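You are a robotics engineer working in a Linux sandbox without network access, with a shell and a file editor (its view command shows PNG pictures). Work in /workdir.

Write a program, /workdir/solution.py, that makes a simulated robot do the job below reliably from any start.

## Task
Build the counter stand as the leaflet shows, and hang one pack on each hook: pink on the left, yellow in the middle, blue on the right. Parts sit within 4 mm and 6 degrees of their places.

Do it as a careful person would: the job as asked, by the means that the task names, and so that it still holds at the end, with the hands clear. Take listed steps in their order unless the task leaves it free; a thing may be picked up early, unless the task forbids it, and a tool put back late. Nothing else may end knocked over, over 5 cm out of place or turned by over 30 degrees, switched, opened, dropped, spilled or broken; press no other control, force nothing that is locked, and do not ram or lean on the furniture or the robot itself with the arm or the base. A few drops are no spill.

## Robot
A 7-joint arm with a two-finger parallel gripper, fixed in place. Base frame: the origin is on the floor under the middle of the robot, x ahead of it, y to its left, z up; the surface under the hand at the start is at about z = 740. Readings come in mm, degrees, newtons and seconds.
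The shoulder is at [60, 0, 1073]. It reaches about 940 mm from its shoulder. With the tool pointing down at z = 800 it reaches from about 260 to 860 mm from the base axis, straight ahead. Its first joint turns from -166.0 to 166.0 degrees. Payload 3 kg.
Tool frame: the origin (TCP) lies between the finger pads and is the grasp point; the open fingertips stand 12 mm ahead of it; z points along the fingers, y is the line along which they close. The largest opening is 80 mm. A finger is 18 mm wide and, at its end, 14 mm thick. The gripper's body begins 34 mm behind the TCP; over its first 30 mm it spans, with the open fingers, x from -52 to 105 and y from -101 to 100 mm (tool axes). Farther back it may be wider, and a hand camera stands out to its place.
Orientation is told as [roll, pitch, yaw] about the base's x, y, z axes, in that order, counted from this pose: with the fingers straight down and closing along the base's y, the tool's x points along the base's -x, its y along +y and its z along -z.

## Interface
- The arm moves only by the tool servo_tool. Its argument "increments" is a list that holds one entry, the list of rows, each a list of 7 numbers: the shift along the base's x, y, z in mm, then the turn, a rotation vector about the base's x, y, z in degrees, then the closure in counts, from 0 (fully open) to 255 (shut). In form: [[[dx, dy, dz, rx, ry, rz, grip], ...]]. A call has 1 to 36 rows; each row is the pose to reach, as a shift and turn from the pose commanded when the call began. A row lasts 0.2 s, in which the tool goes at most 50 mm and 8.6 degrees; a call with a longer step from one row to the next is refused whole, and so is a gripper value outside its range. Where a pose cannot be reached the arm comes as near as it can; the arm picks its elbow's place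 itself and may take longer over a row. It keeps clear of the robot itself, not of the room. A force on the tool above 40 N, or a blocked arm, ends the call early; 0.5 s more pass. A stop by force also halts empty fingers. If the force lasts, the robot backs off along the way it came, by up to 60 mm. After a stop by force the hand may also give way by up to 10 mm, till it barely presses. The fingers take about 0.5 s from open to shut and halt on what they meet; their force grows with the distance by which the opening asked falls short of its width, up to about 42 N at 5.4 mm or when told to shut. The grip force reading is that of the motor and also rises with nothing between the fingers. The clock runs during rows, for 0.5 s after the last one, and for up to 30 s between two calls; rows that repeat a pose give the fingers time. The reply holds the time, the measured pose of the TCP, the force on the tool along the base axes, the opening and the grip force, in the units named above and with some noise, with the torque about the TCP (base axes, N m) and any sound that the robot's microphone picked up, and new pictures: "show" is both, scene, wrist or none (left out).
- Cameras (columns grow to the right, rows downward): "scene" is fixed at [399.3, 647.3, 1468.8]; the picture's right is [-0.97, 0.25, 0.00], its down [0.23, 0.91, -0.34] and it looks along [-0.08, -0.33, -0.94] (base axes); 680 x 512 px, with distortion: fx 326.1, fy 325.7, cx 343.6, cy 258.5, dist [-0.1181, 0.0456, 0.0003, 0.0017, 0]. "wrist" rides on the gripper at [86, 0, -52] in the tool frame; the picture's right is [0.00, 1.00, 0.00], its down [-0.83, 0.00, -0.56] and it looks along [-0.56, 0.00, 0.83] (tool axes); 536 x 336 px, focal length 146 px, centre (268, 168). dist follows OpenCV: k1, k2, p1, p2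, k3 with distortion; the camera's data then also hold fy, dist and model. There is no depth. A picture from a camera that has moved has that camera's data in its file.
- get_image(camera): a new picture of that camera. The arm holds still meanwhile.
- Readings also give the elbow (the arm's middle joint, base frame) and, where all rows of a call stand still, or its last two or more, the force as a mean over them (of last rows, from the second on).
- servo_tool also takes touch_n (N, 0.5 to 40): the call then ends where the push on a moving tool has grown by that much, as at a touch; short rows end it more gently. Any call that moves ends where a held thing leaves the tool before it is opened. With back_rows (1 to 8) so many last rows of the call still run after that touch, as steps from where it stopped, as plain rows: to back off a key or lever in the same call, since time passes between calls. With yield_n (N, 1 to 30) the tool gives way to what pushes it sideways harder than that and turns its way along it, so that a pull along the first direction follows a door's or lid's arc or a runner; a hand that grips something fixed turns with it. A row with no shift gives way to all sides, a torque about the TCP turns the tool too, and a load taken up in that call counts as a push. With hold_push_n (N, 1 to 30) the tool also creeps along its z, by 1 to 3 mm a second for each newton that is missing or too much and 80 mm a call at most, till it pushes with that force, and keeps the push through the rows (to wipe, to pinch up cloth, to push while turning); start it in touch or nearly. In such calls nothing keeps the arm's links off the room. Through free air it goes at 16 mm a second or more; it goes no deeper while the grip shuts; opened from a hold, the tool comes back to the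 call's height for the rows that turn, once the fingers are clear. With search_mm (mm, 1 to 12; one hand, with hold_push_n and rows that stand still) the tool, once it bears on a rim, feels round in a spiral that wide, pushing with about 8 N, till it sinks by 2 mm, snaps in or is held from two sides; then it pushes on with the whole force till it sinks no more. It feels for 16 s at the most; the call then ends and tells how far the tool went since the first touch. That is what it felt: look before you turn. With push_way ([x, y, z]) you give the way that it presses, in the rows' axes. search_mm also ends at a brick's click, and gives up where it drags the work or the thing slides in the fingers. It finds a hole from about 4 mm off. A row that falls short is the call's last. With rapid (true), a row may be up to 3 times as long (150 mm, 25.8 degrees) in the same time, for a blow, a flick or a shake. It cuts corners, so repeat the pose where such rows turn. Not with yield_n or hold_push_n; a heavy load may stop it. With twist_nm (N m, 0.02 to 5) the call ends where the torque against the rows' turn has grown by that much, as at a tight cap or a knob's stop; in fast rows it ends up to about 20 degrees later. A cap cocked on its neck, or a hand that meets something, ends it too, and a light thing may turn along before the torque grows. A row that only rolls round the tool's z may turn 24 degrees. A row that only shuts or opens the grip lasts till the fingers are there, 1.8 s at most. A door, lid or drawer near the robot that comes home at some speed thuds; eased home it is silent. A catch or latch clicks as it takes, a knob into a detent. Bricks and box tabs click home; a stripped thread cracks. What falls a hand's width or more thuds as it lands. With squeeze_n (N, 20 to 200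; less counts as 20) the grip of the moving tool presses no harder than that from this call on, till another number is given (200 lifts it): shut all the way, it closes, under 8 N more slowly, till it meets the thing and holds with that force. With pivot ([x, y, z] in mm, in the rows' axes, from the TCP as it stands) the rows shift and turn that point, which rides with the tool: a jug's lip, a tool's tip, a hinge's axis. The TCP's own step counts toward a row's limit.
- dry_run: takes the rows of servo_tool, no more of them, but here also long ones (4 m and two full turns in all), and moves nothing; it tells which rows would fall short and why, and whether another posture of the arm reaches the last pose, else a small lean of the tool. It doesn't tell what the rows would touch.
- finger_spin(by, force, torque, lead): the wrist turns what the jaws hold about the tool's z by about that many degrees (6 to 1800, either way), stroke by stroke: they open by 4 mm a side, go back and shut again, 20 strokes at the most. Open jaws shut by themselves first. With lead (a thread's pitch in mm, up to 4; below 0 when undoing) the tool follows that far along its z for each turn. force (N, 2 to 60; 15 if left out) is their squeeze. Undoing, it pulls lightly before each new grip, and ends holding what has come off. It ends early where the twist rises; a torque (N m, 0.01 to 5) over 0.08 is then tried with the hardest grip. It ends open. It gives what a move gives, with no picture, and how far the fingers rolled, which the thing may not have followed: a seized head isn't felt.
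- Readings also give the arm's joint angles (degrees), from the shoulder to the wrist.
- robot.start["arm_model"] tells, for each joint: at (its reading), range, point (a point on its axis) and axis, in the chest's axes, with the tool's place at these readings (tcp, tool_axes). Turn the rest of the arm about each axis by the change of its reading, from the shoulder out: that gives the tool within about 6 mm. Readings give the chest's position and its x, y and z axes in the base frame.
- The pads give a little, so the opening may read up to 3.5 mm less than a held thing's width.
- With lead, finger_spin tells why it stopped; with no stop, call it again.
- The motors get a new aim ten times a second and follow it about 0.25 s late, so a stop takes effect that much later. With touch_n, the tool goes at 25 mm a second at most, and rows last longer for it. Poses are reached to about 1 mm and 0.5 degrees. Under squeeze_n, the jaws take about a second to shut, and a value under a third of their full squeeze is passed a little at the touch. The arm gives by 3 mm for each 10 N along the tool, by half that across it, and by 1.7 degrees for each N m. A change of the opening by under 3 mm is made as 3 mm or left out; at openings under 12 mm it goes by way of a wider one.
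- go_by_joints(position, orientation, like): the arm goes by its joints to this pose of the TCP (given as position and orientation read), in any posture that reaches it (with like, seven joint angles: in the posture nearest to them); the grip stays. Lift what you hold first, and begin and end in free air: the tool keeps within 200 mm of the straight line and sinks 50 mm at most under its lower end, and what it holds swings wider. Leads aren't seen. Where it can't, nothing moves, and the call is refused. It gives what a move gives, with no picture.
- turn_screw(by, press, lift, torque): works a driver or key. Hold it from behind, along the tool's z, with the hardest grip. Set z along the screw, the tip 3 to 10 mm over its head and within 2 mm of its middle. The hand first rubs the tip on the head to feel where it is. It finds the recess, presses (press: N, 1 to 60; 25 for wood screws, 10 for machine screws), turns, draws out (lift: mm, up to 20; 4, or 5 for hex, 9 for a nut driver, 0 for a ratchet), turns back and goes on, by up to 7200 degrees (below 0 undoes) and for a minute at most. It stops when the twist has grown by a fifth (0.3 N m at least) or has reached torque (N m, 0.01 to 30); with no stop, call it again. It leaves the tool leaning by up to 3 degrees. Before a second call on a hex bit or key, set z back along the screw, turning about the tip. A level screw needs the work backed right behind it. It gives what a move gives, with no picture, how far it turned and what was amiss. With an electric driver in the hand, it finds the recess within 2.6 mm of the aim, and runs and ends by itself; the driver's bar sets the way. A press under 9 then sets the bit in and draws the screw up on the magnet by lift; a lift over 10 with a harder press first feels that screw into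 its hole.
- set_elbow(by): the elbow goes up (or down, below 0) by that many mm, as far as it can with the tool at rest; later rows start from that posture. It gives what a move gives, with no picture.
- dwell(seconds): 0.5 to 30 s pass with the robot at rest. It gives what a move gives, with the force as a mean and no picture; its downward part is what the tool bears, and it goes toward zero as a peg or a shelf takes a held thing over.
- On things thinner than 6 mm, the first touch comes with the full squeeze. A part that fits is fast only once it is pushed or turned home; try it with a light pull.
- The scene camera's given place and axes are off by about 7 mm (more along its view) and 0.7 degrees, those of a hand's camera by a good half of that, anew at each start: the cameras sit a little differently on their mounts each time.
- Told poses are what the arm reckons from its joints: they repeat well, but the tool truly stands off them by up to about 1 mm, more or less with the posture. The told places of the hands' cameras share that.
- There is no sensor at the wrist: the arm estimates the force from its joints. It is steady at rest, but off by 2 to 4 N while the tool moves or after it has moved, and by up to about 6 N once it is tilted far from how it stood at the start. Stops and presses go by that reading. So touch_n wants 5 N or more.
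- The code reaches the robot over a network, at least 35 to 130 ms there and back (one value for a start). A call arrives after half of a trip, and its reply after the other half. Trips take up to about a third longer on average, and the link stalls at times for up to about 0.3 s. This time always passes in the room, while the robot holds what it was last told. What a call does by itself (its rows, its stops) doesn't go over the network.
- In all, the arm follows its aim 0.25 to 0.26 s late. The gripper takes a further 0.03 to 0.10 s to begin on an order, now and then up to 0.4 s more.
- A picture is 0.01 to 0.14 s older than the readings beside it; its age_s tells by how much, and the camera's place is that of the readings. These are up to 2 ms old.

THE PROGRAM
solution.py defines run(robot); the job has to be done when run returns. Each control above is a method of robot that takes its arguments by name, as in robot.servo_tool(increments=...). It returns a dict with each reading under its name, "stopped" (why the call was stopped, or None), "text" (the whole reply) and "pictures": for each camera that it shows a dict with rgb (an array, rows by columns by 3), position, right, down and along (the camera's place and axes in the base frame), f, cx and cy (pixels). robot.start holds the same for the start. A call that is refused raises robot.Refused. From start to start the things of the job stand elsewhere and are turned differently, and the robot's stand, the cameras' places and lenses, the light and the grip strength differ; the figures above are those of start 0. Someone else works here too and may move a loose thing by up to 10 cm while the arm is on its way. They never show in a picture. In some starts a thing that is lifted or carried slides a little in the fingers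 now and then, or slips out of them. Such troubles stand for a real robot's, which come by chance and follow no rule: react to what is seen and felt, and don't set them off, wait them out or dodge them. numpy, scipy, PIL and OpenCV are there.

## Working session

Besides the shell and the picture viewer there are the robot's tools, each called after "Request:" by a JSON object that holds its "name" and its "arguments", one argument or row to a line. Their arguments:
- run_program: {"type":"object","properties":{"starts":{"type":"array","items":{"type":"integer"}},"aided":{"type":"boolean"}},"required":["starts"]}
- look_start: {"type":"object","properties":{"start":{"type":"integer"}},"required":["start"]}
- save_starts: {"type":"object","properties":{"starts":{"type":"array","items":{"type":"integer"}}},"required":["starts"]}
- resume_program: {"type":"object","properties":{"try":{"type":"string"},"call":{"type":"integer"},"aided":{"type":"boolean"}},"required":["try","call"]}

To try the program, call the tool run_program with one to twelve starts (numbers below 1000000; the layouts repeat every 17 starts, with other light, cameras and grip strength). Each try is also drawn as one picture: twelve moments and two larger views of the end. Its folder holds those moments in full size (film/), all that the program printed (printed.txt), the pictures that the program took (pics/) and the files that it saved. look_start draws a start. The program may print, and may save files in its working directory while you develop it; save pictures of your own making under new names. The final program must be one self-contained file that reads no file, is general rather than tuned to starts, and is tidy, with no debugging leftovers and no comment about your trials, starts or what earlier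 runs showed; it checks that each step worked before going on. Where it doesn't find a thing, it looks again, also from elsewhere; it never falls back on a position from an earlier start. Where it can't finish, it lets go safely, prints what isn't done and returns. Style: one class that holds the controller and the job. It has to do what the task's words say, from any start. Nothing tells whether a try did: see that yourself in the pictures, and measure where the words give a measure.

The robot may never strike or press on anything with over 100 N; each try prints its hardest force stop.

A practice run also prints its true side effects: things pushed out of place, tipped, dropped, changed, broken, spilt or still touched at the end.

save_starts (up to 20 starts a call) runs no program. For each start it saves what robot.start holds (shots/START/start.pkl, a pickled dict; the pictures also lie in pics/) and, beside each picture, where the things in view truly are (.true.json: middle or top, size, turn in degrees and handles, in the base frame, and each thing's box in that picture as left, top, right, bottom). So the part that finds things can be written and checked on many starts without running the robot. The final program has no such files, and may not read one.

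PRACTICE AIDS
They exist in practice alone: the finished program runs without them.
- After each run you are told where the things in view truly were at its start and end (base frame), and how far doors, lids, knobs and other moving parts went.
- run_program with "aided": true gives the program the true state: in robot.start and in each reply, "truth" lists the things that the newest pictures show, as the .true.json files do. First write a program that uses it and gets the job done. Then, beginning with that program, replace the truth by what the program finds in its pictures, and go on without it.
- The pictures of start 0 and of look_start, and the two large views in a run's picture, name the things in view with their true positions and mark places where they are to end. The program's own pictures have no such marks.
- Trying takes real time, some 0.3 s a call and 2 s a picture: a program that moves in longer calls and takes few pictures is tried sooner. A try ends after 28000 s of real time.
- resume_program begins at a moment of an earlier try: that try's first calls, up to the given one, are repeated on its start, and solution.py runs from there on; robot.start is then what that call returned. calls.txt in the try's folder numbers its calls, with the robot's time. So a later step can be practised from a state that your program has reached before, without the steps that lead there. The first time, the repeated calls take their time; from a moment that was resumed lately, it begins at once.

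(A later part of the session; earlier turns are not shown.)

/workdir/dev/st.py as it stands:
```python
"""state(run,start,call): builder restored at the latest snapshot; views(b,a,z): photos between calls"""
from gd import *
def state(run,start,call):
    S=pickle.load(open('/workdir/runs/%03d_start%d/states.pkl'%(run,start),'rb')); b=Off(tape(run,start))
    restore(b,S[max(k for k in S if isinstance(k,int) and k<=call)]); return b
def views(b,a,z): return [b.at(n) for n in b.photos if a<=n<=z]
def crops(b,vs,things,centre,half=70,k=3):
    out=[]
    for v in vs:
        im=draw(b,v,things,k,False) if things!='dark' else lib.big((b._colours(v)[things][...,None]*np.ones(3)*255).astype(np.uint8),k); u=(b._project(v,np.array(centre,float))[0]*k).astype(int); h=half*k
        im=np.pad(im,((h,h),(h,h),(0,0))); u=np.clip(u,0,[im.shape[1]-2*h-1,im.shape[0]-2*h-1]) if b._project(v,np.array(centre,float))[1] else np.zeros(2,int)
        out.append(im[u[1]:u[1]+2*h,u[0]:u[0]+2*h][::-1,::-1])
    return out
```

View /tmp/m1018.png

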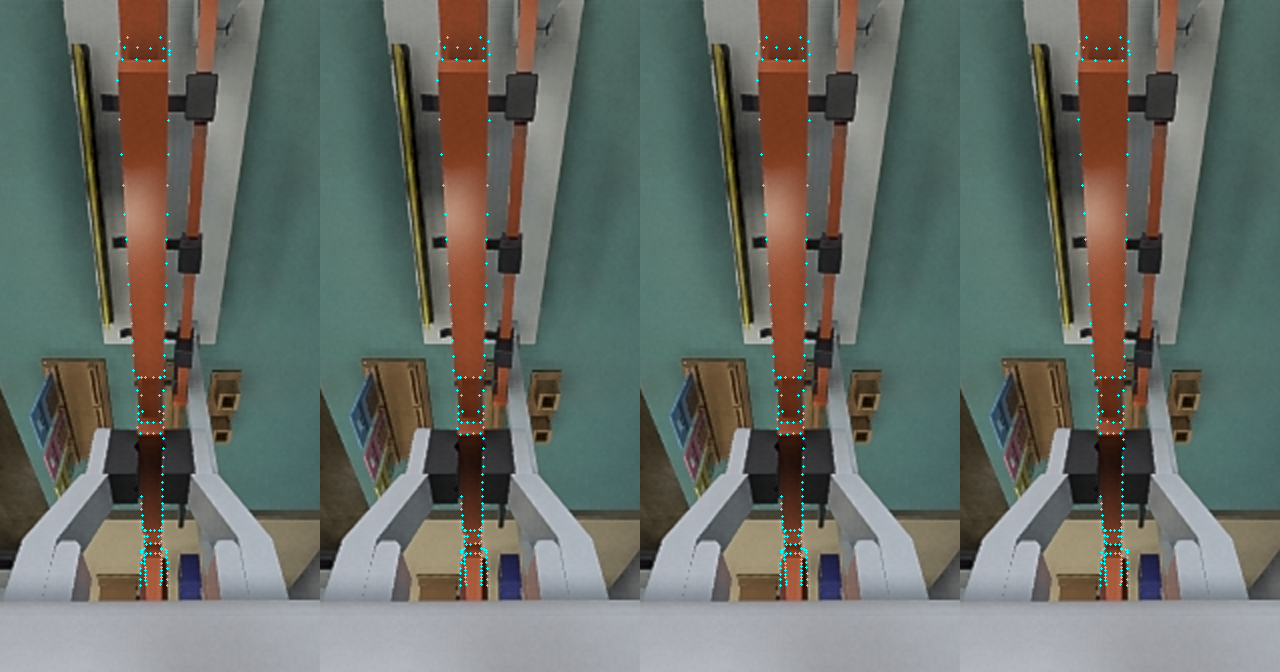

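```bash
cd /workdir; sed -n '606,636p;874,953p;1152,1226p;1273,1348p;1495,1705p' solution.py; cat dev/mk.py | head -60; ls dev/*.py | head -50; for d in runs/03[0-7]_*; do echo $(tail -1 $d/calls.txt | cut -d' ' -f2) $(tail -1 $d/printed.txt | cut -c1-12); done | sort -n | tail -14
```

```text
def on_map(values, points):
    """What a map of the table holds for the spots under these points."""
    cells = np.clip((points[..., :2] - TABLE[:, 0]) // MAP_CELL, 0, np.subtract(values.shape, 1)).astype(int)
    return values[cells[..., 0], cells[..., 1]]


def stations(*rows):
    """Poses of the tool from rows of (x, y, z, pitch, yaw)."""
    return np.array([pose(x, y, z, ry=pitch, rz=yaw) @ DOWN for x, y, z, pitch, yaw in rows])


# The line, in the tool's frame, along which its camera sees best; and poses from which it looks.
SIGHT = np.array([-0.34, 0, 0.94])
OVERVIEW = stations((-170, -330, 345, 0, 0), (-150, -110, 345, 0, -40), (-130, 130, 345, 0, 40), (-150, 390, 345, 0, 0))
BASE_VIEWS = stations((-60, 40, 120, 0, 80), (-10, 0, 150, -20, 30), (-90, 0, 130, 22, 0), (-60, -20, 120, 0, -80))
STOCK_VIEWS = stations((-190, -230, 220, -10, -25), (-190, -410, 220, -10, 15))
POST_VIEWS = stations((-90, 70, 280, -8, 0), (-90, -70, 280, -8, 0))
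FRONT_VIEWS = stations((-110, 200, 290, -14, 0), (-120, 60, 360, -22, -60), (-120, -200, 290, -15, 0))
HOME = pose(-150, 0, 400) @ DOWN
ALOFT = pose(-170, 0, 500) @ DOWN
RISES = (0, 35, 70, 120, 180, 240, 300, 360)
TWISTED = 80


class StandBuilder:
    """Finds the parts with the cameras, and puts them together in the leaflet's order.

    A step that goes wrong raises RuntimeError, and is tried again from what the cameras then show.
    """
    def _hover(self, thing):
        """How far a thing is from all that could bear it."""
        points = transform(thing.pose, thing.shape.points)
        heights = (points[:, 2] - CLUTTER * (on_map(self.room, points) == 0))[on_map(self.margin, points) > 0]
        gaps = [cKDTree(transform(other.pose, other.shape.points)).query(points)[0].min() for other in self._others()]
        return min([np.inf, *heights, *gaps])

    def _weigh(self, name, start, spread, views, layers):
        """A thing that is fitted to the edges from a pose, with its score; none is scored where one is known."""
        thing = new_thing(name, start, views)
        self._fit(thing, views, middle_of(thing), np.add(spread, 0.3))
        if all(overlap(thing, other) < 0.7 for other in self._others() if other.name == name):
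            support = self._support(thing.kind, thing.pose[None], views, layers)[0]
            thing.score = (support + self._match(thing, views) + 2 * self._contrast(thing, views, layers)) / 4
            thing.score -= 0.2 * ramp(self._hover(thing), 6, 16)
        return thing

    def _refine(self, name, seeds, count, spread, views, layers):
        """Things fitted from the best supported of the seeds that differ."""
        kind, guesses = KINDS[name], []
        if not len(seeds):
            return guesses
        scores = self._support(kind, seeds, views, layers)
        pivots = seeds @ shifts(kind.shape.middle)
        while len(guesses) < count and scores.max() > 0.15:
            best = scores.argmax()
            found = self._climb(kind, seeds[best], pivots[best], spread, views, layers)
            thing = self._weigh(name, found, spread, views, layers)
            if thing.score:
                guesses.append(thing)
            likeness = (seeds[:, :3, :3] * seeds[best, :3, :3]).sum(1)
            if kind.two_faced:
                likeness[:, :2] = np.abs(likeness[:, :2])
            scores[(likeness.sum(1) > 2.7) & (norm(pivots - pivots[best], axis=(1, 2)) < 5 * kind.cell)] = -1
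            scores -= 0.01
        return guesses

    @staticmethod
    def _best_apart(guesses):
        """The guesses in the order of their scores, less those that overlap a better one."""
        found = []
        for thing in sorted(guesses, key=lambda guess: -guess.score):
            if all(overlap(thing, other) < 0.25 for other in found):
                found.append(thing)
        return found

    def _find_standing(self, name, views, area, count=1):
        """The likeliest things of a kind that stand ready and are not known yet."""
        layers = self._layers(views, self._others())
        seeds = self._standing_seeds(KINDS[name], views, layers, area)
        spread = SPREADS.get(name, (3, 3, 1, 0, 0, 4))
        return self._best_apart(self._refine(name, seeds, 3 * count + 2, spread, views, layers))[:count]

    def _find_fallen(self, name, views, guess, likely):
        """The likeliest things of a kind that are not known yet; they may lie in any way, but some poses are likely."""
        if len(views) < 2:
            return []
        kind = KINDS[name]
        layers = self._layers(views, self._others())
        levers = np.sqrt((kind.shape.size ** 2).sum() - kind.shape.size ** 2) / 2
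        spread = np.r_[5, 5, 5, np.minimum(np.degrees(7 / levers), 14)]
        guesses = [self._weigh(name, start, spread / 3, views, layers) for start in likely]
        for thing in guesses:
            thing.score *= 1.2
        guesses.append(self._weigh(name, guess, spread / 3, views, layers))
        guesses += self._refine(name, guess[None], 1, spread / 3, views, layers)
        guesses += self._refine(name, self._fallen_seeds(kind, views, layers), 8, spread, views, layers)
        for best in self._best_apart(guesses)[:1]:
            guesses += self._refine(name, turned(best, QUARTER_TURNS), 8, spread, views, layers)
        for thing in self._best_apart(guesses)[:2] if kind.shape.size.max() > 200 else ():
            guesses.append(self._weigh(name, levelled(thing), spread / 6, views, layers))
            guesses[-1].score += 0.03
        guesses = self._best_apart(guesses)
        for thing in guesses:
            if name in BLANKS:
                self._tell_top_by_blanks(thing, views, layers)
            elif name == "bar":
                self._tell_top_by_edges(thing, views)
        return guesses

    def _turns(self, goal):
        """The tool's poses as the joints go evenly to a goal; a tool that turns like that keeps them in range."""
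        start, end = np.array(self.reply["joint angles"]), self._posture(goal[None])[0]
        between = np.linspace(start, end, 2 + int(np.abs(end - start)[4:].max() / 40))[1:]
        return np.array([self.tool, *self._chain(between)[0][:-1], goal])

    @staticmethod
    def _routes(turns):
        """Ways through free air, the shortest first, as (length, knots); a knot is a point and a share of the turns."""
        (ax, ay, az), (bx, by, bz) = turns[[0, -1], :3, 3]
        angle = norm(difference(turns[:-1], turns[1:])[:, 3:], axis=1).sum()
        routes = []
        heights = [max(az, bz) + rise for rise in RISES if rise < 50 or max(az, bz) + rise < 480]
        heights += [az + rise for rise in RISES if az + rise < bz - 30]
        lanes = [(ax, bx), (-115, -115), (-165, -165), (-220, -220)]
        for height, (near, far), plumb, shares in itertools.product(
                heights, lanes, (500, 70, 10), [(0, 1), (1, 1), (0, 0)]):
            if height - min(az, bz) > plumb or plumb == 500:
                last = ((2 * far + bx) / 3, by, bz) if height < bz else (bx, by, min(height, bz + plumb))
                knots = np.array([(ax, ay, az, 0), (ax, ay, min(height, az + plumb), 0), (near, ay, height, shares[0]),
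                                  (far, by, height, shares[1]), (*last, 1), (bx, by, bz, 1)])
                routes.append((norm(np.diff(knots * (1, 1, 1, angle), axis=0), axis=1).sum(), knots))
        return sorted(routes, key=lambda route: route[0])

    @staticmethod
    def _corners(knots, turns):
        """The poses of a route."""
        corners = [turns[0]]
        for a, b in zip(knots, knots[1:]):
            for *point, share in np.linspace(a, b, len(turns) if b[3] > a[3] else 2)[1:]:
                corners.append(turns[round(share * (len(turns) - 1))].copy())
                corners[-1][:3, 3] = point
        return corners

    def _route_gaps(self, paths):
        opening = max(self.opening, self.reply["opening"])
        return self._clearance(paths, self.reply["joint angles"], opening, CLUTTER, load=self.held)

    def _plan(self, goal):
        """The poses of a short and roomy route that is tight, if at all, only at its ends; or None.

        A load is carried low, away from the edge, and over bare table rather than over other things.
        """
        turns = self._turns(goal)
        routes, best, least = self._routes(turns), None, np.inf
        while routes and routes[0][0] < least:
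            batch, routes = routes[:24], routes[24:]
            corners = [self._corners(knots, turns) for _, knots in batch]
            paths = [interpolate(poses, 20, 7) for poses in corners]
            for (length, _), poses, path, gap in zip(batch, corners, paths, self._route_gaps(paths)):
                gap = gap[:len(path)]
                needed = np.minimum(np.maximum.accumulate(gap), np.maximum.accumulate(gap[::-1])[::-1])
                cost = length + 3 * ((ROOMY - gap) ** 2).sum()
                if self.held:
                    spots = (path @ self.grip @ shifts(self.held.shape.middle))[:, :3, 3]
                    risks = 0.5 + ramp(on_map(self.room, spots), 50, 10) + 3 * ramp(spots[:, 0] - TABLE[0, 0], 110, 40)
                    cost += norm(np.diff(spots, axis=0), axis=1) @ (risks * (spots[:, 2] / 180) ** 2)[1:]
                if (gap > np.minimum(needed, 6) - 2).all() and gap[-1] > -25 and cost < least:
                    best, least = poses[1:], cost
        return best

    def _way_out(self):
        """The poses of the roomiest way out: back the way the tool came, or to one side and then up."""
        tool, sides = self.tool, range(-120, 121, 40)
        ways = [[pose(x, y, z) @ tool, pose(x, y, max(430 - tool[2, 3], z)) @ tool]
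                for x, y, z in lattice(sides, sides, (0, 40))]
        if self.ways_in:
            ways.append(self.ways_in.pop()[::-1])
        paths = [interpolate([tool, *way], 20, 7) for way in ways]
        costs = [len(path) + (cramp(gap[:len(path)]) ** 2).sum() for path, gap in zip(paths, self._route_gaps(paths))]
        return ways[np.argmin(costs)]

    # ------------------------------------------------------------------ moving

    @staticmethod
    def _go(self, corners, **options):
        """Moves through free air, and tells whether the arm could reach every pose."""
        reached = self._run(corners, 30 if self.held else 42, **options)
        if self.reply["stopped"]:
            raise RuntimeError("the arm was stopped on its way")
        self._raise_elbow()
        return reached

    def _withdraw(self, goal):
        """Goes to a pose high before the stand, or at least out of a tight spot."""
        if corners := self._plan(goal):
            self.ways_in = []
            self._go(corners)
        else:
            self._go(self._way_out(), touch_n=12)

    def _untwist(self):
        """Brings the shoulder's joints back to their plain posture, high over all things."""
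        self._withdraw(ALOFT)
        place, joints = self.frame @ ALOFT @ DOWN, self.reply["joint angles"]
        angles = Rotation.from_matrix(place[:3, :3]).as_euler("xyz", degrees=True)
        stages = np.linspace(joints, self._posture(ALOFT[None])[0], 2 + int(abs(joints[2]) / 50))
        for stage in stages[1:] if self.tool[2, 3] > HOME[2, 3] else ():
            self.reply = self.robot.go_by_joints(position=place[:3, 3].tolist(), orientation=angles.tolist(),
                                                 like=stage.tolist())

    def _travel(self, goal):
        """Goes to a pose, if need be by way of a point high before the stand; tells whether there is a free way."""
        for _ in range(3):
            if abs(self.reply["joint angles"][2]) > TWISTED and not self.held:
                self._attempt(self._untwist)
            if corners := self._plan(goal):
                self.ways_in.append([self.tool, *corners])
                if self._go(corners):
                    return True
            if norm(difference(self.tool, HOME)) < 5:
                break
            self._withdraw(HOME)
        return False

    # ------------------------------------------------------------------ looking

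    def _photo(self, camera="wrist"):
        return self._view(self.robot.get_image(camera=camera), camera)

    def _roomy(self, goals):
        """Whether the hand can stand freely at each of these poses."""
        opening = max(self.opening, self.reply["opening"])
        return self._clearance(goals[:, None], self._posture(goals), opening, CLUTTER)[:, 0] > 12

    def _look_from(self, goals):
        """Takes a picture from each of the poses that the hand can get to."""
        return [self._photo() for goal in goals[self._roomy(goals)] if self._travel(goal)]

    def _overview(self):
        return self._look_from(OVERVIEW if self.tool[1, 3] < 0 else OVERVIEW[::-1])

    def _look_at(self, point, distance, count):
        """Takes pictures of a point from well spread sides, from farther off where there is no room."""
        pitches, yaws, scales = lattice((-20, 0, 20), range(0, 360, 30), (1, 1.3, 1.7)).T
        turns = stations(*((*point, pitch, yaw) for pitch, yaw in zip(pitches, yaws)))
        goals = turns @ shifts(-self.mount[:3, 3] - np.outer(scales * distance, SIGHT))
        sights, eyes = goals[:, :3, :3] @ SIGHT, (goals @ self.mount)[:, :3, 3]
        covered = [any(hidden(np.array([point]) - 15 * sight, eye, other)[0] for other in self._others())
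                   for sight, eye in zip(sights, eyes)]
        wrists = self._posture(goals)[:, 6]
        merits = np.where(self._roomy(goals), -scales - covered - np.abs(wrists) / 1000, -np.inf)
        chosen, novelty = [], np.ones(len(goals))
        for _ in range(count):
            chosen.append((merits + novelty + 0.1 * sights[:, 2]).argmax())
            novelty = np.minimum(novelty, norm(sights - sights[chosen[-1]], axis=1))
            merits[chosen[-1]] = -np.inf
        views = self._look_from(goals[sorted(chosen, key=lambda k: wrists[k] * -self.reply["joint angles"][6])])
        among_packs = CHANNEL_X < point[0] < CRADLE_X and abs(point[1]) < POST_Y and 50 < point[2] < SLOT_FLOOR
        return views + self._look_from(FRONT_VIEWS) if among_packs else views

    def _loose(self, name=None):
        """The known parts, of one kind or of all, that are not in a place."""
        return [thing for thing in self._others() if thing.name in HANDLING and name in (None, thing.name)
                and not any(place.thing is thing for place in self.places)]

    def _efforts(self, thing, at, entry, grasps, roll=0):
        """What each grasp costs on a part at a pose (endless where there is no room), and the wrist's angle."""
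        tools = at @ grasps.pose @ pose(rx=roll)
        costs, wrists = np.full(len(tools), np.inf), np.zeros(len(tools))
        able = (tools[:, 2, 2] < LEVEL) & (grasps.sink * roll == 0) & (grasps.firm | (at[2, 3] < CRADLE_FLOORS[0]))
        if able.any():
            steps = interpolate([*around(at, entry), at], 26, 7) @ inv(at)
            paths = np.concatenate([steps @ tools[able, None],
                                    tools[able, None] @ interpolate([np.eye(4), BACK], 26, 7)[1:]], 1)
            joints = self._posture(paths[:, 0])
            gaps = self._clearance(paths, joints, opening_for(thing, grasps.width[able], roll), 0, thing).min(1)
            shut = self._clearance(paths[:, :len(steps)], joints, grasps.width[able], -6, thing)[:, -1]
            free = (gaps > -1) & (shut > np.minimum(gaps, 1.5) - 0.5)
            costs[able], wrists[able] = np.where(free, cramp(gaps), np.inf), joints[:, 6]
        bare = on_map(self.room, fingertips(tools, grasps.width)) > 0
        uneven = (bare[:, 0] != bare[:, 1]) & (grasps.sink > 0) & (tools[:, 2, 3] < CLUTTER)
        return costs + 14 * uneven, wrists

    def _can_shift(self, thing, start, shift):
        """Whether a part runs into nothing as it is shifted from a pose."""
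        gaps = separation(thing, shifts(np.linspace((0, 0, 0), shift, 14)) @ start, self._others(thing))
        return gaps.min() > gaps[0] - 3.5

    def _takes(self, thing, grasps, wrists=0):
        """The ways to take a part as it lies, one for each grasp that has room.

        A grasp costs more near a snag, where taking has just failed, and near a bump, where the fingers were stopped.
        """
        if not self._can_shift(thing, thing.pose, LIFT[:3, 3]):
            return []
        ways = list(itertools.product(HANDLING[thing.name].rolls, (0, 180) if thing.kind.two_faced else (0,)))
        costs = []
        for roll, flip in ways:
            at = thing.pose @ pose(rz=flip)
            efforts, angles = self._efforts(thing, at, [LIFT], grasps, roll)
            tools = at @ grasps.pose @ pose(rx=roll)
            for tool, width in self.snags + self.bumps:
                tips = norm(fingertips(tools, grasps.width)[:, None] - fingertips(tool, width)[:, None], axis=3)
                offs = np.c_[tips.min(2) / 26, (tools - tool)[:, :3, 2] * 2]
                efforts += 14 * np.exp(-(offs ** 2).sum(1))
            costs.append(efforts + grasps.cost + abs(roll) / 2.5 + np.abs(angles - wrists) / 200)
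        return [Record(thing=thing, index=k, grasp=grasps[k], strain=cost, cost=cost, roll=ways[way][0],
                       flip=ways[way][1], stop=None, shift=None, frees=None)
                for k, (cost, way) in enumerate(zip(np.min(costs, 0), np.argmin(costs, 0))) if cost < np.inf]

    def _direct_move(self, thing, goal, usual=False):
        """The best move that brings a part straight into its place, or None."""
        grasps = HANDLING[thing.name].usual if usual else grasps_for(thing)
        efforts, wrists = self._efforts(thing, goal, HANDLING[thing.name].entry[:-1], grasps)
        able = efforts < np.inf
        moves = self._takes(thing, grasps[able], wrists[able]) if able.any() else []
        for move in moves:
            move.cost += efforts[able][move.index]
        return min(moves, key=lambda move: move.cost, default=None)

    def _stops(self, thing, rests, avoid=None):
        """Poses in which a part can be set down on bare table or on an upright, with their costs."""
        spots = lattice(*(np.arange(low, high, 30) for low, high in TABLE), 0)
        taken = cKDTree(np.vstack([transform(other.pose, other.shape.points) for other in self._others(thing)]))
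        stops = [(post.thing.pose @ pose(z=POST_LENGTH) @ perch, 6)
                 for post in self.places[:2] if post.thing for perch in HANDLING[thing.name].perches]
        for rest in spun(rests):
            poses = shifts(spots) @ rest
            points = transform(poses, thing.shape.points[::4])
            room = np.minimum(on_map(self.room, points), taken.query(points, distance_upper_bound=50)[0]).min(1)
            if avoid is not None:
                room = np.minimum(room, cKDTree(avoid).query(points)[0].min(1) - 110)
            costs = norm(spots[:, :2] - PARKING, axis=1) / 60 + np.maximum(50 - room, 0) / 10
            stops += [(poses[k], costs[k]) for k in np.argsort(costs + 1000 * (room < 20))[:2] if room[k] >= 20]
        others = [other for other in self._others(thing) if other.name != "upright" or other.astray]
        return [(stop, cost) for stop, cost in stops
                if not any(overlap(Record(shape=thing.shape, pose=stop), other) for other in others)]

    def _stopover_move(self, thing, goal=None, avoid=None):
        """The best move that sets a part down so that it can go on to a goal, or just aside; or None."""
        way, grasps, best = HANDLING[thing.name], grasps_for(thing), None
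        moves = sorted(self._takes(thing, grasps), key=lambda move: move.cost)[:60]
        if goal is None:
            onward, dead_end = np.where(way.grasps.pose[:, 2, 2] < -0.6, 60, np.inf), 200
            onward[:len(way.usual)] = 0
        else:
            onward, dead_end = self._efforts(thing, goal, way.entry[:-1], way.grasps)[0], np.inf
        onward += way.grasps.cost
        rests = [*way.rests, grounded(thing)] if thing.astray else way.rests
        for stop, cost in self._stops(thing, rests, avoid) if moves else ():
            costs = self._efforts(thing, stop, SET_DOWN[:-1], grasps[[move.index for move in moves]])[0]
            costs += [move.cost + cost for move in moves]
            if costs.min() < (best.cost if best else np.inf):
                later = np.argsort(onward + 1000 * ((stop @ way.grasps.pose)[:, 2, 2] > LEVEL))[:80]
                costs += min(*self._efforts(thing, stop, [LIFT], way.grasps[later])[0] + onward[later], dead_end)
            if costs.min() < (best.cost if best else np.inf):
                best = Record(**{**vars(moves[costs.argmin()]), "cost": costs.min(), "stop": stop})
        return best

    def _clearing_move(self, thing, goal):
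        """The move that sets aside a loose neighbour which keeps a part from its goal, or None."""
        points = np.vstack([transform(at, thing.shape.points) for at in (thing.pose, goal)])
        neighbours = [other for other in self._loose() if other is not thing and other.pose[2, 3] < POST_LENGTH]
        neighbours.sort(key=lambda other: cKDTree(points).query(transform(other.pose, other.shape.points))[0].min())
        things = self.things
        for count in range(1, min(len(neighbours), 4) + 1):
            self.things = [other for other in things if all(other is not gone for gone in neighbours[:count])]
            freed = self._direct_move(thing, goal) or self._stopover_move(thing, goal)
            self.things = things
            for neighbour in neighbours[count - 1::-1] if freed else ():
                if move := self._stopover_move(neighbour, avoid=points):
                    move.frees = thing
                    return move
        return None

    def _drag_costs(self, thing, tools, shift):
        """What it costs to drag a part with the tool from each of these poses, and to draw the tool back."""
        slide = shifts(np.linspace((0, 0, 0), shift, 2 + int(norm(shift) / 20)))
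        back = interpolate([np.eye(4), BACK], 26, 7)
        paths = np.concatenate([slide @ tools[:, None], slide[-1] @ tools[:, None] @ back], 1)
        gaps = self._clearance(paths, self._posture(tools), 0, -6, thing).min(1)
        return np.where(gaps > -1, cramp(gaps), np.inf)

    def _touches(self, spots, count, without=None):
        """The best poses in which the shut fingertips come down to any of these spots, with their costs."""
        tools = (shifts(spots)[:, None] @ PRESSES).reshape(-1, 4, 4)
        paths = tools[:, None] @ interpolate([BACK, np.eye(4)], 26, 7)
        gaps = self._clearance(paths, self._posture(paths[:, 0]), 0, -6, without).min(1)
        costs = np.where(gaps > 0, cramp(gaps) / 2 + 8 * (1 + tools[:, 2, 2]), np.inf)
        best = np.argsort(costs + 5 * self.random.random(len(costs)))[:min(count, np.isfinite(costs).sum())]
        return tools[best], costs[best]

    def _drag_starts(self, thing):
        """Yields each way to drag a part with the tool's poses for it: from behind the part, or pressing on it."""
        points, centre = (transform(thing.pose, own) for own in (thing.shape.points, thing.shape.balance[None]))
        low, centre = max(points[:, 2].min(), 0), centre[0]
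        bulky = centre[2] - low > 3.5
        tops = np.array([top_over(thing, spot) for spot in HANDLING[thing.name].spots])
        presses, efforts = self._touches(tops, 16, thing)
        efforts += norm(presses[:, :2, 3] - centre[:2], axis=1) / 40 + 14 * bulky
        for way in DRAG_WAYS:
            yield way, presses, efforts, None
            if bulky:
                in_line = np.abs(np.cross(points - centre, way)[:, 2]) < 15
                rear = ((points[in_line] - centre) @ way).min()
                for height in {low + 3.5, max(low + 3.5, centre[2] - 5)}:
                    spots = np.r_[centre[:2], height] + np.outer(rear - np.array((14, 21)), way)
                    yield way, *self._touches(spots, 8), 7

    def _drag_move(self, thing):
        """The best move that drags a part to where it is easier to take, or None."""
        grasps, middle, moves, ends = grasps_for(thing), middle_of(thing)[:3, 3], [], {}
        points = transform(thing.pose, thing.shape.points)
        for (way, tools, efforts, run_up), length in itertools.product(self._drag_starts(thing), DRAG_LENGTHS):
            shift = way * length
            margin = on_map(self.margin, middle + shift)
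            if not len(tools) or margin < 55 or not self._can_shift(thing, thing.pose, shift):
                continue
            costs = efforts + self._drag_costs(thing, tools, shift + way * (run_up or 0)) / 2
            if costs.min() == np.inf:
                continue
            if tuple(shift) not in ends:
                end = pose(*shift) @ thing.pose
                strain = (self._efforts(thing, end, [LIFT], grasps)[0] + grasps.cost).min()
                ends[tuple(shift)] = min(strain, HOPELESS) if self._can_shift(thing, end, LIFT[:3, 3]) else HOPELESS
            rooms = on_map(self.room, points + np.linspace((0, 0, 0), shift, 8)[:, None])
            blocked = ((rooms == 0) & (points[:, 2] < PLATES - 2)).sum(1)
            repeats = sum(np.exp(-(norm(middle + shift - aim) / 40) ** 2) for aim in self.dragged)
            strain = ends[tuple(shift)]
            cost = (costs.min() + length / (40 if strain < HOPELESS else -20) - np.minimum(rooms[-1], 50).mean() / 6
                    + 15 * repeats + 2 * min(blocked.max() - blocked[0], 5))
            moves.append(Record(thing=thing, tool=tools[costs.argmin()], shift=shift, run_up=run_up, strain=strain,
                                cost=cost))
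        return min(moves, key=lambda move: move.cost + move.strain, default=None)

    def _easy_move(self, thing, goal):
        """The move that brings a part on; one that lies awkwardly is dragged first, if that promises to help."""
        moves = [self._direct_move(thing, goal)]
        if not moves[0] or moves[0].strain > STRAINED:
            moves.append(self._stopover_move(thing, goal))
        fallen = thing.astray and thing.pose[2, 3] < CRADLE_FLOORS[0]
        if fallen and not any(moves):
            if on_map(self.room, transform(thing.pose, thing.shape.points)).min() >= MAP_CELL:
                return None
            moves.append(self._stopover_move(thing))
        moves = [move for move in moves if move]
        strain = min([HOPELESS, *(move.strain + 4 * len(self.snags) for move in moves)])
        leaning = transform(thing.pose, thing.shape.corners)[:, 2].max() > CLUTTER + PLATES
        if fallen and strain > STRAINED * (1 + leaning):
            drag = self._drag_move(thing)
            if drag and drag.strain + 7 * len(self.dragged) < strain - 5:
                return drag
        return min(moves, key=lambda move: move.cost + 10 * (move.stop is not None), default=None)

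    def _choose(self, place):
        """The next move for a place.  Stray parts go first; hooks for the right side come from the right."""
        goal, loose = self._goal(place), self._loose(place.name)
        strays, ready = ([thing for thing in loose if thing.astray == astray] for astray in (True, False))
        side = -1 if goal[1, 3] < -20 and place.name == "hook" else 1
        for things, plan in [(strays, self._easy_move), (ready, partial(self._direct_move, usual=True)),
                             (ready, self._easy_move), (loose, self._clearing_move),
                             (strays, lambda thing, _: self._stopover_move(thing) or self._drag_move(thing))]:
            if moves := [move for thing in things if (move := plan(thing, goal))]:
                return min(moves, key=lambda move: move.cost + side * norm(move.thing.pose[:2, 3] * (3, 1)) / 80)
        place.tries += 4
        for thing in loose:
            self._doubt(thing)
        raise RuntimeError(f"no {place.name} can be taken")

    # ------------------------------------------------------------------ handling

"""mk.py [dev]: concatenates the pieces into solution.py"""
import sys,glob
def source():
    order=['a_geometry','b_parts','b2_robot','b3_handling','c_vision','d_motion','e_job']
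    return ''.join(open(f'/workdir/src/{n}.py').read() for n in order)
if __name__=='__main__':
    s=source()
    for a in sys.argv[1:]: s+='\n'+open(f'/workdir/dev/{a}.py').read()
    open('/workdir/solution.py','w').write(s); print(len(s.split('\n')),'lines')
dev/arm.py
dev/ch.py
dev/clean_v1.py
dev/clean_v2.py
dev/clean_v3.py
dev/cs.py
dev/drop.py
dev/ed.py
dev/ex1.py
dev/ex2.py
dev/ex3.py
dev/ex_base.py
dev/fake.py
dev/fitlib.py
dev/founds.py
dev/gd.py
dev/ge.py
dev/gt.py
dev/h1.py
dev/h1003.py
dev/lib.py
dev/lint.py
dev/log.py
dev/m_base.py
dev/m_parts.py
dev/mc.py
dev/mce.py
dev/missed.py
dev/mk.py
dev/ms.py
dev/nat.py
dev/off.py
dev/phys.py
dev/pk.py
dev/pk2.py
dev/r1.py
dev/r2.py
dev/replay.py
dev/resume.py
dev/rt.py
dev/rt2.py
dev/rts.py
dev/slides.py
dev/srch.py
dev/st.py
dev/stray.py
dev/t1.py
dev/t2.py
dev/t3.py
dev/t4.py
1054.3 real 787 cpu
1065.1 real 935 cpu
1080.0 real 765 cpu
1083.7 real 779 cpu
1138.6 real 808 cpu
1159.3 real 840 cpu
1264.2 real 841 cpu
1313.2 Not done: he
1425.8 real 1165 cp
1454.7 real 1143 cp
1907.6 real 1437 cp
3151.8 Not done: ba
5748.6 real 4898 cp
5789.6 real 4538 cp
```

```bash
cd /workdir; cat dev/resume.py | head -70; echo ------; cat dev/log.py | head -90; echo -----; cat dev/replay.py | head -70; echo ----; cat dev/h1003.py | head -50; cat dev/missed.py; nproc
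```

```text
# ---- development: goes on from the state of an earlier try
def resumed(robot, run, call):
    T = pickle.load(open(f'/workdir/runs/{run}/tape.pkl', 'rb')); S = pickle.load(open(f'/workdir/runs/{run}/states.pkl', 'rb'))
    st = S[max(k for k in S if isinstance(k, int) and k <= call + 1)]
    tape = Tape(robot); tape.states = {}; tape.events = []; now = robot.start; tape.start = T[0][2]; tape.tape = [T[0]]
    b = Builder(tape); tape.b = b
    b.reply = now if 'position' in now else next(r for n, k, r in T[call::-1] if 'position' in r)
    for k in ('frame', 'eye', 'mount', 'white', 'table_tint', 'hand_rim', 'opening', 'grip', 'held_width'): setattr(b, k, st[k])
    b.room = st['room'].astype(float); b.snags = list(st['snags'])
    for name, P, sure, astray, holder in st['things']:
        th = new_thing(name, P.copy(), body=HOLDERS[holder] if holder else None); th.sure, th.astray = sure, astray; b.things.append(th)
    for p, i in zip(b.places, st['placed']): p.thing = None if i is None else b.things[i]
    return tape, b
def run(robot):
    tape, b = resumed(robot, RUN, CALL); t = time.time()
    try: play(b)
    except Exception:
        note(traceback.format_exc()); print(traceback.format_exc()[-300:])
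    note('real %.0f cpu %.0f' % (time.time() - t, time.process_time())); print(LOG[-1], 'calls', len(tape.tape), *tape.events[:8])
    open('log.txt', 'w').write('\n'.join(LOG) + '\n'); pickle.dump(tape.tape, open('tape.pkl', 'wb')); pickle.dump(tape.states, open('states.pkl', 'wb'))
------
# ---- development wrapper
import pickle, time, traceback, warnings
warnings.simplefilter('ignore')
np.set_printoptions(precision=1, suppress=True, linewidth=200)
LOG = []
MEASURE = False
def show(T): return np.r_[T[:3, 3], Rotation.from_matrix(T[:3, :3]).as_euler('xyz', degrees=True)]
def note(*a):
    LOG.append(' '.join(str(x) for x in a))
USUAL = ('clock', 'position', 'orientation', 'ft_force', 'ft_torque', 'opening', 'finger_force', 'joint angles', 'elbow', 'chest position', 'chest axes', 'mean force', "joints allow a turn about the tool's z of", 'stops so far')
class Tape:
    def __init__(s, robot):
        s.robot, s.start, s.Refused, s.tape, s.b, s.pics = robot, robot.start, robot.Refused, [], None, 0
        s.keep('start', {}, robot.start)
    def keep(s, name, k, r):
        r = dict(r)
        if r.get('pictures'):
            r['pictures'] = {c: dict(p, rgb=cv2.imencode('.png', np.asarray(p['rgb']))[1].tobytes()) for c, p in r['pictures'].items()}
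        s.tape.append((name, k, r))
    def __getattr__(s, name):
        def call(**k):
            r = getattr(s.robot, name)(**k); s.keep(name, k, r); n = len(s.tape) - 1
            if name == 'get_image':
                s.truth = r.get('truth', []); note('  #%d photo' % n); return r
            extra = [l[:150] for l in r['text'].split('\n') if l.split(':')[0] not in USUAL]
            T = inv(s.b.frame) @ s.b._tool_in_robot(r) @ DOWN
            note('  #%d %.0fs' % (n, r['clock']), name if name != 'servo_tool' else ('feel' if 'touch_n' in k else 'move'), show(T), 'F', r['ft_force'], 'op', r['opening'], 'q3 %.0f q4 %.0f q6 %.0f' % tuple(np.array(r['joint angles'])[[2, 3, 5]]), *extra)
            return r
        return call
class Logged(StandBuilder):
    def true(s, thing):
        c = transform(s.frame @ thing.pose, thing.shape.middle[None])[0]
        T = sorted(getattr(s.robot, 'truth', []), key=lambda t: norm(t['centre'] - c))[:1]
        return ' '.join('| truth-est %s tilt %s' % ((t['centre'] - c) @ s.frame[:3, :3], t['tilt']) for t in T if norm(t['centre'] - c) < 60)
    def _survey(s):
        super()._survey()
        note('SURVEY frame', show(s.frame), 'eye', difference(np.eye(4), s.eye))
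        for th in s.things[1:]:
            if th.name != 'holder': note('   ', th.name, '%.2f' % th.score, show(th.pose), '' if th.sure else 'UNSURE')
    def _measure(s, thing, views, *a, **k):
        before = thing.pose; r = super()._measure(thing, views, *a, **k)
        note('    fit', thing.name, '%.2f' % s._match(thing, views), show(thing.pose), 'moved', difference(before, thing.pose), s.true(thing)); return r
    def _gauge(s, view):
        before = s.grip; super()._gauge(view); d = difference(before, s.grip); m = transform(s.grip @ inv(before), np.zeros((1, 3)))[0]
        note('    gauge', s.held.name, '%.2f' % s._match(s.held, [view]), 'slide', m, d[3:], s.true(s.held), 'SLID' if norm(m) > 3.5 else '')
    def _doubt(s, thing):
        note('DOUBT', thing.name, show(thing.pose)); super()._doubt(thing)
    def _find_fallen(s, name, views, *a):
        f = super()._find_fallen(name, views, *a)
        note('    search', name, len(views), *['%.2f %s %s' % (t.score, show(t.pose).round().astype(int).tolist(), s.true(t) if t is f[0] else '') for t in f[:2]]); return f
    def _locate(s, thing):
        note('LOCATE', thing.name, 'from call', len(s.robot.tape)); s.robot.states[len(s.robot.tape)] = snapshot(s)
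        n = len(s.things); super()._locate(thing)
        note('FOUND' if len(s.things) == n else 'NOTFOUND', thing.name, '%.2f' % s.things[-1].score, show(s.things[-1].pose))
    def _choose(s, place):
        s.robot.states[len(s.robot.tape)] = snapshot(s); return super()._choose(place)
    def _take(s, o):
        T = o.thing.pose @ pose(rz=o.flip) @ o.grasp.pose
        note('TAKE', o.thing.name, show(o.thing.pose), 'tool', show(T @ DOWN), 'w', o.grasp.width, 'roll', o.roll, 'cost %.1f' % o.cost, 'sink' if o.grasp.sink else '', 'astray' if o.thing.astray else ''); return super()._take(o)
    def _drag(s, o):
        note('DRAG', o.thing.name, show(o.thing.pose), 'tool', show(o.tool @ DOWN), 'by', o.shift[:2], 'strain %.0f cost %.1f' % (o.strain, o.cost), 'PUSH' if o.run_up else ''); return super()._drag(o)
    def _put(s, place):
        note('PUT', place.name, show(s._goal(place))); return super()._put(place)
    def _set_down(s, stop):
        note('SETDOWN', s.held.name, show(stop)); return super()._set_down(stop)
    def _plan(s, goal):
        c = super()._plan(goal)
        if c is None: note('NOWAY', show(s.tool @ DOWN), show(goal @ DOWN)); s.robot.states['noway%d' % len(s.robot.tape)] = dict(snapshot(s), goal=goal)
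        return c
    def _inspect(s):
        super()._inspect(); h = s.places[-1].thing
        if h and s.inspected and MEASURE:
            t = new_thing('header', h.pose); vs = s._look_from(stations((-30, 150, 400, -10, 90), (-60, 0, 400, -10, 0), (-30, -150, 400, -10, -90), (0, 0, 410, 0, 90), (0, 0, 410, 0, -90)))
            keep = s.things; s.things = [x for x in keep if x is not h]; s._fit(t, vs, middle_of(t), (3, 3, 3, 1, 5, 1)); s.things = keep
            note('HEADER middle', show(middle_of(t)), len(vs), '%.2f' % s._match(t, vs))
    def _attempt(s, step):
        ok = super()._attempt(step)
        if not ok: note('MISHAP', s.mishap); s.robot.events.append('#%d %s' % (len(s.robot.tape) - 1, s.mishap))
        return ok
def snapshot(s):
    d = {k: getattr(s, k) for k in ('frame', 'eye', 'mount', 'white', 'table_tint', 'hand_rim', 'opening', 'grip', 'held_width')}
    index = lambda x: next((k for k, t in enumerate(s.things) if t is x), None)
    return dict(d, room=s.room.astype(np.uint8), things=[(t.name, t.pose.copy(), t.sure, t.astray, next((n for n in HOLDERS if HOLDERS[n] is t.shape), None)) for t in s.things],
                placed=[index(p.thing) for p in s.places], held=index(s.held), snags=list(s.snags), dragged=list(s.dragged))
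Builder = Logged
def run(robot):
    tape = Tape(robot); tape.states = {}; tape.events = []; b = Builder(tape); tape.b = b; t = time.time()
    try: b.build()
    except Exception:
        note(traceback.format_exc()); print(traceback.format_exc()[-300:])
-----
"""Replays a tape offline: replies are given in order; stops when the calls differ in kind."""
import sys,time,pickle,glob; sys.path.insert(0,'/workdir/dev')
from mk import source
import lib
exec(source())
np.set_printoptions(precision=1,suppress=True,linewidth=190)
def show(T): return np.r_[T[:3,3],Rotation.from_matrix(T[:3,:3]).as_euler('xyz',degrees=True)]
class End(Exception): pass
def unpack(r):
    r=dict(r)
    if r.get('pictures'): r['pictures']={c:dict(p,rgb=cv2.imdecode(np.frombuffer(p['rgb'],np.uint8),1)) for c,p in r['pictures'].items()}
    return r
def tape(run,start): return pickle.load(open(glob.glob(f'/workdir/runs/{run:03d}_start{start}/tape.pkl')[0],'rb'))
class Replay:
    Refused=KeyError
    def __init__(s,t,stop=10**9): s.t,s.n,s.stop=t,0,stop; s.start=unpack(t[0][2])
    def __getattr__(s,name):
        def call(**k):
            if s.n+1>=min(len(s.t),s.stop+1) or s.t[s.n+1][0]!=name: raise End(s.n)
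            s.n+=1; return unpack(s.t[s.n][2])
        return call
def upto(run,start,stop,cls=None):
    r=Replay(tape(run,start),stop); b=(cls or StandBuilder)(r)
    try: b.build()
    except End as e: pass
    return b
def view_at(b,n):
    """the wrist view of call n, in b's frame"""
    t=b.robot.t; keep=b.reply
    b.reply=next(t[k][2] for k in range(n,-1,-1) if 'position' in t[k][2])
    v=b._view(unpack(t[n][2])); b.reply=keep; return v
def draw(b,v,things=None,k=2,flip=True):
    im=np.ascontiguousarray(lib.big(lib.bright(v.rgb),k))
    things=b.things if things is None else things
    for th in things:
        idx,px,nr=b._outline(th,v)
        for p in px: cv2.circle(im,tuple(np.round((p+0.5)*k-0.5).astype(int).tolist()),1,(255,0,0) if th.name not in('bar','pink') else (0,0,255),-1)
    return np.ascontiguousarray(im[::-1,::-1]) if flip and v.on_hand else im
----
from st import *
import os, json
def pics(run):
    d='/workdir/runs/%s/'%run
    fs=sorted(f for f in os.listdir(d+'pics') if f.endswith('wrist.png'))[1:]
    calls=[int(l.split()[0]) for l in open(d+'calls.txt') if 'get_image' in l][1:]
    return {c:d+'pics/'+f for c,f in zip(calls,fs)}
P=pics('034_start1003')
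def fresh():
    b=state(35,1003,301); b.at(305); return b
def view(b,c,opening=20):
    j=json.load(open(P[c][:-3]+'json')); told=np.eye(4); told[:3,:3]=Rotation.from_matrix(np.column_stack([j[k] for k in('right','down','along')])).as_matrix(); told[:3,3]=j['position']
    T=told@inv(b.mount)@DOWN
    b.reply=dict(b.reply,position=T[:3,3].tolist(),orientation=Rotation.from_matrix(T[:3,:3]).as_euler('xyz',degrees=True).tolist(),opening=opening)
    return b._view(dict(pictures=dict(wrist=dict(j,rgb=cv2.imread(P[c])[...,::-1].copy()))))
# first try of the header and of the bar deliberately misses
HANDLING['header'].tries.insert(0, (16, 0, 0, 13))
HANDLING['hook'].tries.insert(0, (-20, 0, 0, 3.5))
2
```

Request:
{"name": "save_starts", "arguments": {
  "starts": [1018]
}}

```text
shots/1018: start.pkl, pics/000_scene.true.json, pics/000_wrist.true.json
```

```bash
cd /workdir; cat dev/st.py; cat dev/fake.py | head -70; sed -n '1071,1117p;1349,1425p' solution.py
```

```text
"""state(run,start,call): builder restored at the latest snapshot; views(b,a,z): photos between calls"""
from gd import *
def state(run,start,call):
    S=pickle.load(open('/workdir/runs/%03d_start%d/states.pkl'%(run,start),'rb')); b=Off(tape(run,start))
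    restore(b,S[max(k for k in S if isinstance(k,int) and k<=call)]); return b
def views(b,a,z): return [b.at(n) for n in b.photos if a<=n<=z]
def crops(b,vs,things,centre,half=70,k=3):
    out=[]
    for v in vs:
        im=draw(b,v,things,k,False) if things!='dark' else lib.big((b._colours(v)[things][...,None]*np.ones(3)*255).astype(np.uint8),k); u=(b._project(v,np.array(centre,float))[0]*k).astype(int); h=half*k
        im=np.pad(im,((h,h),(h,h),(0,0))); u=np.clip(u,0,[im.shape[1]-2*h-1,im.shape[0]-2*h-1]) if b._project(v,np.array(centre,float))[1] else np.zeros(2,int)
        out.append(im[u[1]:u[1]+2*h,u[0]:u[0]+2*h][::-1,::-1])
    return out
"""kinematic stand-in for the robot, vision stubbed"""
import sys,time,pickle,os; sys.path.insert(0,'/workdir/dev')
from lib import survey,SURV
from mk import source
exec(source())
np.set_printoptions(precision=1,suppress=True,linewidth=170)
def show(T): return np.r_[T[:3,3],Rotation.from_matrix(T[:3,:3]).as_euler('xyz',degrees=True)]
class Fake:
    Refused=KeyError
    def __init__(s,i):
        s.d=survey(i); s.start=s.d['L'][0]; s.r=dict(s.start); s.rows=0; s.calls=0; s.pics=0; s.elb=0; s.maxq3=0
    def _set(s,q,T):
        b=s.b; P=b._chain(q[None])[1][0,3]; R=b.frame@T@DOWN
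        s.r=dict(s.r); s.r.update({'joint angles':q.tolist(),'position':R[:3,3].tolist(),'orientation':Rotation.from_matrix(R[:3,:3]).as_euler('xyz',degrees=True).tolist(),'elbow':transform(b.frame,P[None])[0].tolist(),'stopped':None})
        return s.r
    def servo_tool(s,increments,**k):
        b=s.b; rows=np.array(increments[0]); s.rows+=len(rows)+2.5; s.calls+=1
        st=np.diff(np.vstack([np.zeros(7),rows]),axis=0); assert len(rows)<=36 and norm(st[:,:3],axis=1).max()<50,st
        T=inv(b.frame)@moved(b._tool_in_robot(s.r),rows[:,:6]); path=interpolate([b.tool,*T],15,4)
        q,_,f=b._follow(path[None],np.array([s.r['joint angles']]))
        if f.min()<-3: b.log.append('FAULT%s'%q[0,f[0].argmin()].round())
        o=80*(1-rows[-1,6]/255)
        s.maxq3=max(s.maxq3,abs(q[0,:,2]).max())
        if b.held: o=b.held_width
        elif o==0: o=s.width
        s.r['opening']=o
        return s._set(q[0,-1],T[-1])
    def go_by_joints(s,position,orientation,like):
        s.b.log.append('UNTWIST'); return s._set(np.array(like),inv(s.b.frame)@pose(*position,*orientation)@DOWN)
    def set_elbow(s,by):
        s.elb+=1; s.calls+=1; s.rows+=7; return s._set(s.b._posture(s.b.tool[None])[0],s.b.tool)
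def truth(i):
    th=[]
    def add(n,p):
        th.append(new_thing(n,p))
        if n in HOLDERS: th.append(new_thing('holder',p,body=HOLDERS[n]))
    add('base',np.eye(4))
    for y in (-250,-330): add('upright',pose(65,y,8))
    for k in range(6): add('hook',pose(-10.5,-225-40*k,39.5,ry=-2))
    for x,cs in ((-189,('blue','pink','yellow')),(-131,('yellow','blue','pink'))):
        for k,c in enumerate(cs): add(c,pose(x,-240-80*k,8))
    for n,p in pickle.load(open('/workdir/dev/loose.pkl','rb'))[i]: add(n,p)
    return th
class B(StandBuilder):
    verbose=False
    def _survey(s):
        d=s.robot.d; s.frame=pose(*d['O'],rz=d['yaw']); s.things=truth(s.i); s.log=[]; s._view(s.robot.start)
        bare=np.zeros(s.room.shape,np.uint8); bare[2:-8,6:-6]=1
        for P in [transform(t.pose,t.shape.corners) for t in s.things]+[box(-234,86,225,405,0,8),box(-200,-120,-440,-200,0,8),box(-30,90,-450,-200,0,8)]:
            cv2.fillConvexPoly(bare,cv2.convexHull(((P[:,:2]-TABLE[:,0])//10)[:,::-1].astype(np.int32)),0)
        s._map_table(bare)
        s._look_from(OVERVIEW[1:2])
    def _photo(s): s.robot.pics+=1
    def _measure(s,*a,**k): return True
    def _match(s,*a): return 1
    def _gauge(s,v): pass
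    def _locate(s,t):
        n=len(s._look_at(middle_of(t)[:3,3],150+t.shape.size.max()/6,4)); t.sure=t.astray=True; s.log.append('L%d'%n)
    def _set_down(s,stop):
        t=s.held; s.log.append('->%s'%show(stop)[[0,1,2]].round().astype(int).tolist()); super()._set_down(stop); t.pose=stop
    def _attempt(s,step):
        ok=super()._attempt(step)
        if not ok: s.log.append('[%s]'%s.mishap)
        return ok
    def _take(s,o):
        name=o.thing.name; s.robot.width=o.grasp.width
        T=o.thing.pose@pose(rz=o.flip)@o.grasp.pose
        s.log.append('%s:%.0f'%(name[:2],o.cost)+('(t%.0f%s%s)'%(np.degrees(np.arccos(-T[2,2].clip(-1,1))),'r%d'%o.roll if o.roll else '','s' if o.grasp.sink else '') if o.thing.astray or o.roll or o.grasp.cost>6 else ''))
        super()._take(o)
    def _plan(s,goal):
    def _chain(self, joints):
        """For rows of joint angles: the tool's pose, and each joint's point and axis."""
        arm = self.arm
        turns = Rotation.from_rotvec(((joints - arm.zero)[..., None] * arm.axes).reshape(-1, 3), degrees=True)
        links = np.tile(np.eye(4), (len(joints), 8, 1, 1))
        links[:, 0] = inv(self.frame)
        links[:, 1:, :3, :3] = turns.as_matrix().reshape(-1, 7, 3, 3)
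        links[:, 1:, :3, 3] = arm.points - (links[:, 1:, :3, :3] @ arm.points[..., None])[..., 0]
        for i in range(1, 8):
            links[:, i] = links[:, i - 1] @ links[:, i]
        points, axes = ((links[:, :7, :3, :3] @ rows[..., None])[..., 0] for rows in (arm.points, arm.axes))
        return links[:, 7] @ arm.tool, points + links[:, :7, :3, 3], axes

    def _follow(self, paths, joints, free=np.ones(7)):
        """The joints, the arm's balls and its ease (below 0 it fails) as the tool follows each of many paths."""
        tool, points, axes = self._chain(joints)
        record = []
        for targets in paths.swapaxes(0, 1):
            error = difference(tool, targets) * np.repeat([0.001, np.pi / 180], 3)
            effect = np.concatenate([np.cross(axes, tool[:, None, :3, 3] - points) / 1000, axes], 2) * free[:, None]
            step = effect @ np.linalg.solve(effect.swapaxes(1, 2) @ effect + 1e-5 * np.eye(6), error[..., None])
            joints = joints + np.clip(np.degrees(step[..., 0]), -25, 25)
            tool, points, axes = self._chain(joints)
            wrist, along = points[:, None, 4], tool[:, None, :3, 2]
            outwards = np.cross(along, axes[:, None, 5])
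            balls = [wrist + FOREARM[:, :1] * axes[:, None, 5] + FOREARM[:, 1:2] * axes[:, None, 4],
                     wrist + WRIST[:, :1] * outwards + WRIST[:, 1:2] * along]
            ease = np.minimum(joints - self.arm.low, self.arm.high - joints) * EASE_PER_DEGREE
            ease = np.minimum(ease.min(1), 25 - 5 * norm(tool[:, :3, 3] - targets[:, :3, 3], axis=1))
            record.append((joints, np.concatenate(balls, 1), ease))
        return [np.stack(column, 1) for column in zip(*record)]

    def _posture(self, tools):
        """The joints that give these poses of the tool with the elbow at its highest."""
        places = self.frame @ tools @ DOWN
        joints = np.tile(self.arm.zero * (0, 1, 0, 1, 0, 1, 0), (len(tools), 1))
        joints[:, 0] = np.degrees(np.arctan2(places[:, 1, 3], places[:, 0, 3] - self.arm.points[0, 0]))
        joints[:, 6] = joints[:, 0] - heading(places)
        starts = self._chain(joints)[0]
        legs = difference(starts, tools)
        paths = np.array([moved(start, np.outer(np.minimum(np.arange(1, 15) / 12, 1), leg))
                          for start, leg in zip(starts, legs)])
        joints = self._follow(paths, joints, np.array([1, 1, 0, 1, 1, 1, 1]))[0][:, -1]
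        middle = (self.arm.low[6] + self.arm.high[6]) / 2
        joints[:, 6] = (joints[:, 6] - middle + 180) % 360 + middle - 180
        return joints

    def _rebase(self, base, views):
        """Makes the base's measured pose the origin of the stand's frame."""
        self.frame, base.pose = self.frame @ base.pose, np.eye(4)
        for view in views:
            self._aim(view)
            view.colours = None

    def _find_base(self):
        """Finds the base, calibrates the hand's camera on it, and gives the pictures taken for that."""
        self.frame, self.eye, self.hand_rim, self.things = pose(z=TABLE_HEIGHT), np.eye(4), 31, []
        if self.mishap:
            self._run([pose(rz=-np.copysign(25, self.tool[1, 3])) @ self.tool], 30)
        self.things = self._find_standing("base", [self._photo("scene"), self._photo()], ((150, 950), (-800, 800)))
        if not self.things or self.things[0].score < 0.3:
            raise RuntimeError("the base was not found")
        base, kind, spread = self.things[0], KINDS["base"], (10, 10, 1, 0.005, 0.005, 2)
        base.pose = pose(*base.pose[:2, 3], rz=heading(base.pose))
        self._rebase(base, [])
        views = self._overview()
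        if len(views) < 2:
            raise RuntimeError("the base is out of reach")
        white = self._shade(kind.marks[0][1], views)
        table = self._shade(BASE_RIM, views) / white
        self.white, self.table_tint = white / white[1], np.log(table / table[1])
        base.pose = self._climb(kind, base.pose, base.pose, (12, 12, 0, 0, 0, 2), views, self._layers(views, []))
        self._fit(base, views, base.pose, spread, (4, 3, 3, 2, 1.5, 1.5), calibrate=True)
        self.hand_rim = 7
        self._rebase(base, views)
        if self._match(base, views) < 0.3:
            raise RuntimeError("the base was not found")
        views += self._look_from(BASE_VIEWS)
        self._fit(base, views, base.pose, spread, (4, 3, 2, 1.5, 1.5, 1), calibrate=True)
        self._rebase(base, views)
        return views

    def _survey(self):
        """Finds the base, the parts that stand ready, and where the table is bare."""
        views = self._find_base() + self._look_from(STOCK_VIEWS)
        for name, count in COUNTS.items():
            while count:
                found = [thing for thing in self._find_standing(name, views, TABLE, count) if thing.score > FAIR_SCORE]
                if not found:
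                    break
                count -= len(found)
                self.things += found
                for thing in found:
                    thing.sure = max(thing.score, self._match(thing, views) - 0.1) > 0.47 or name not in HANDLING
        self.things += [new_thing("holder", thing.pose, body=HOLDERS[thing.name])
                        for thing in self._others() if thing.name in HOLDERS]
        cells = lattice(*(np.arange(low, high, MAP_CELL) for low, high in TABLE), 0)[:, None]
        shares = np.max([self._share("table", cells, [view], self._layers([view], [])) for view in views], 0)
        self._map_table(shares.reshape(self.room.shape) > 0.5)
        self._list_missing()
        self.mishap = None

    def _map_table(self, bare):
        """Notes for each spot how far the table is bare all round it, and how far off its edge is."""
        bare = np.pad(bare[1:-1, 1:-1].astype(np.uint8), 1)
        if bare.any():
            top = cv2.fillConvexPoly(bare.copy(), cv2.convexHull(cv2.findNonZero(bare)), 1)
            self.room, self.margin = (MAP_CELL * cv2.distanceTransform(area, cv2.DIST_L2, 3) for area in (bare, top))

    def _list_missing(self):
        """Notes the parts that are still to be found."""
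        for name in HANDLING:
            for _ in range(COUNTS[name] - sum(thing.name == name for thing in self.things)):
                self.things.append(new_thing(name, pose(*SEARCH_SPOTS[0], -POST_LENGTH)))
                self.things[-1].sure = False

    def _open(self):
        """The places, in their order, that are empty and could bear a part."""
        return (place for place in self.places if not place.thing and all(support.thing for support in place.supports))

    def _filled(self):
        """The places that hold a part, as do those that bear them."""
        return (place for place in self.places if all(each.thing for each in (place, *place.supports)))
```

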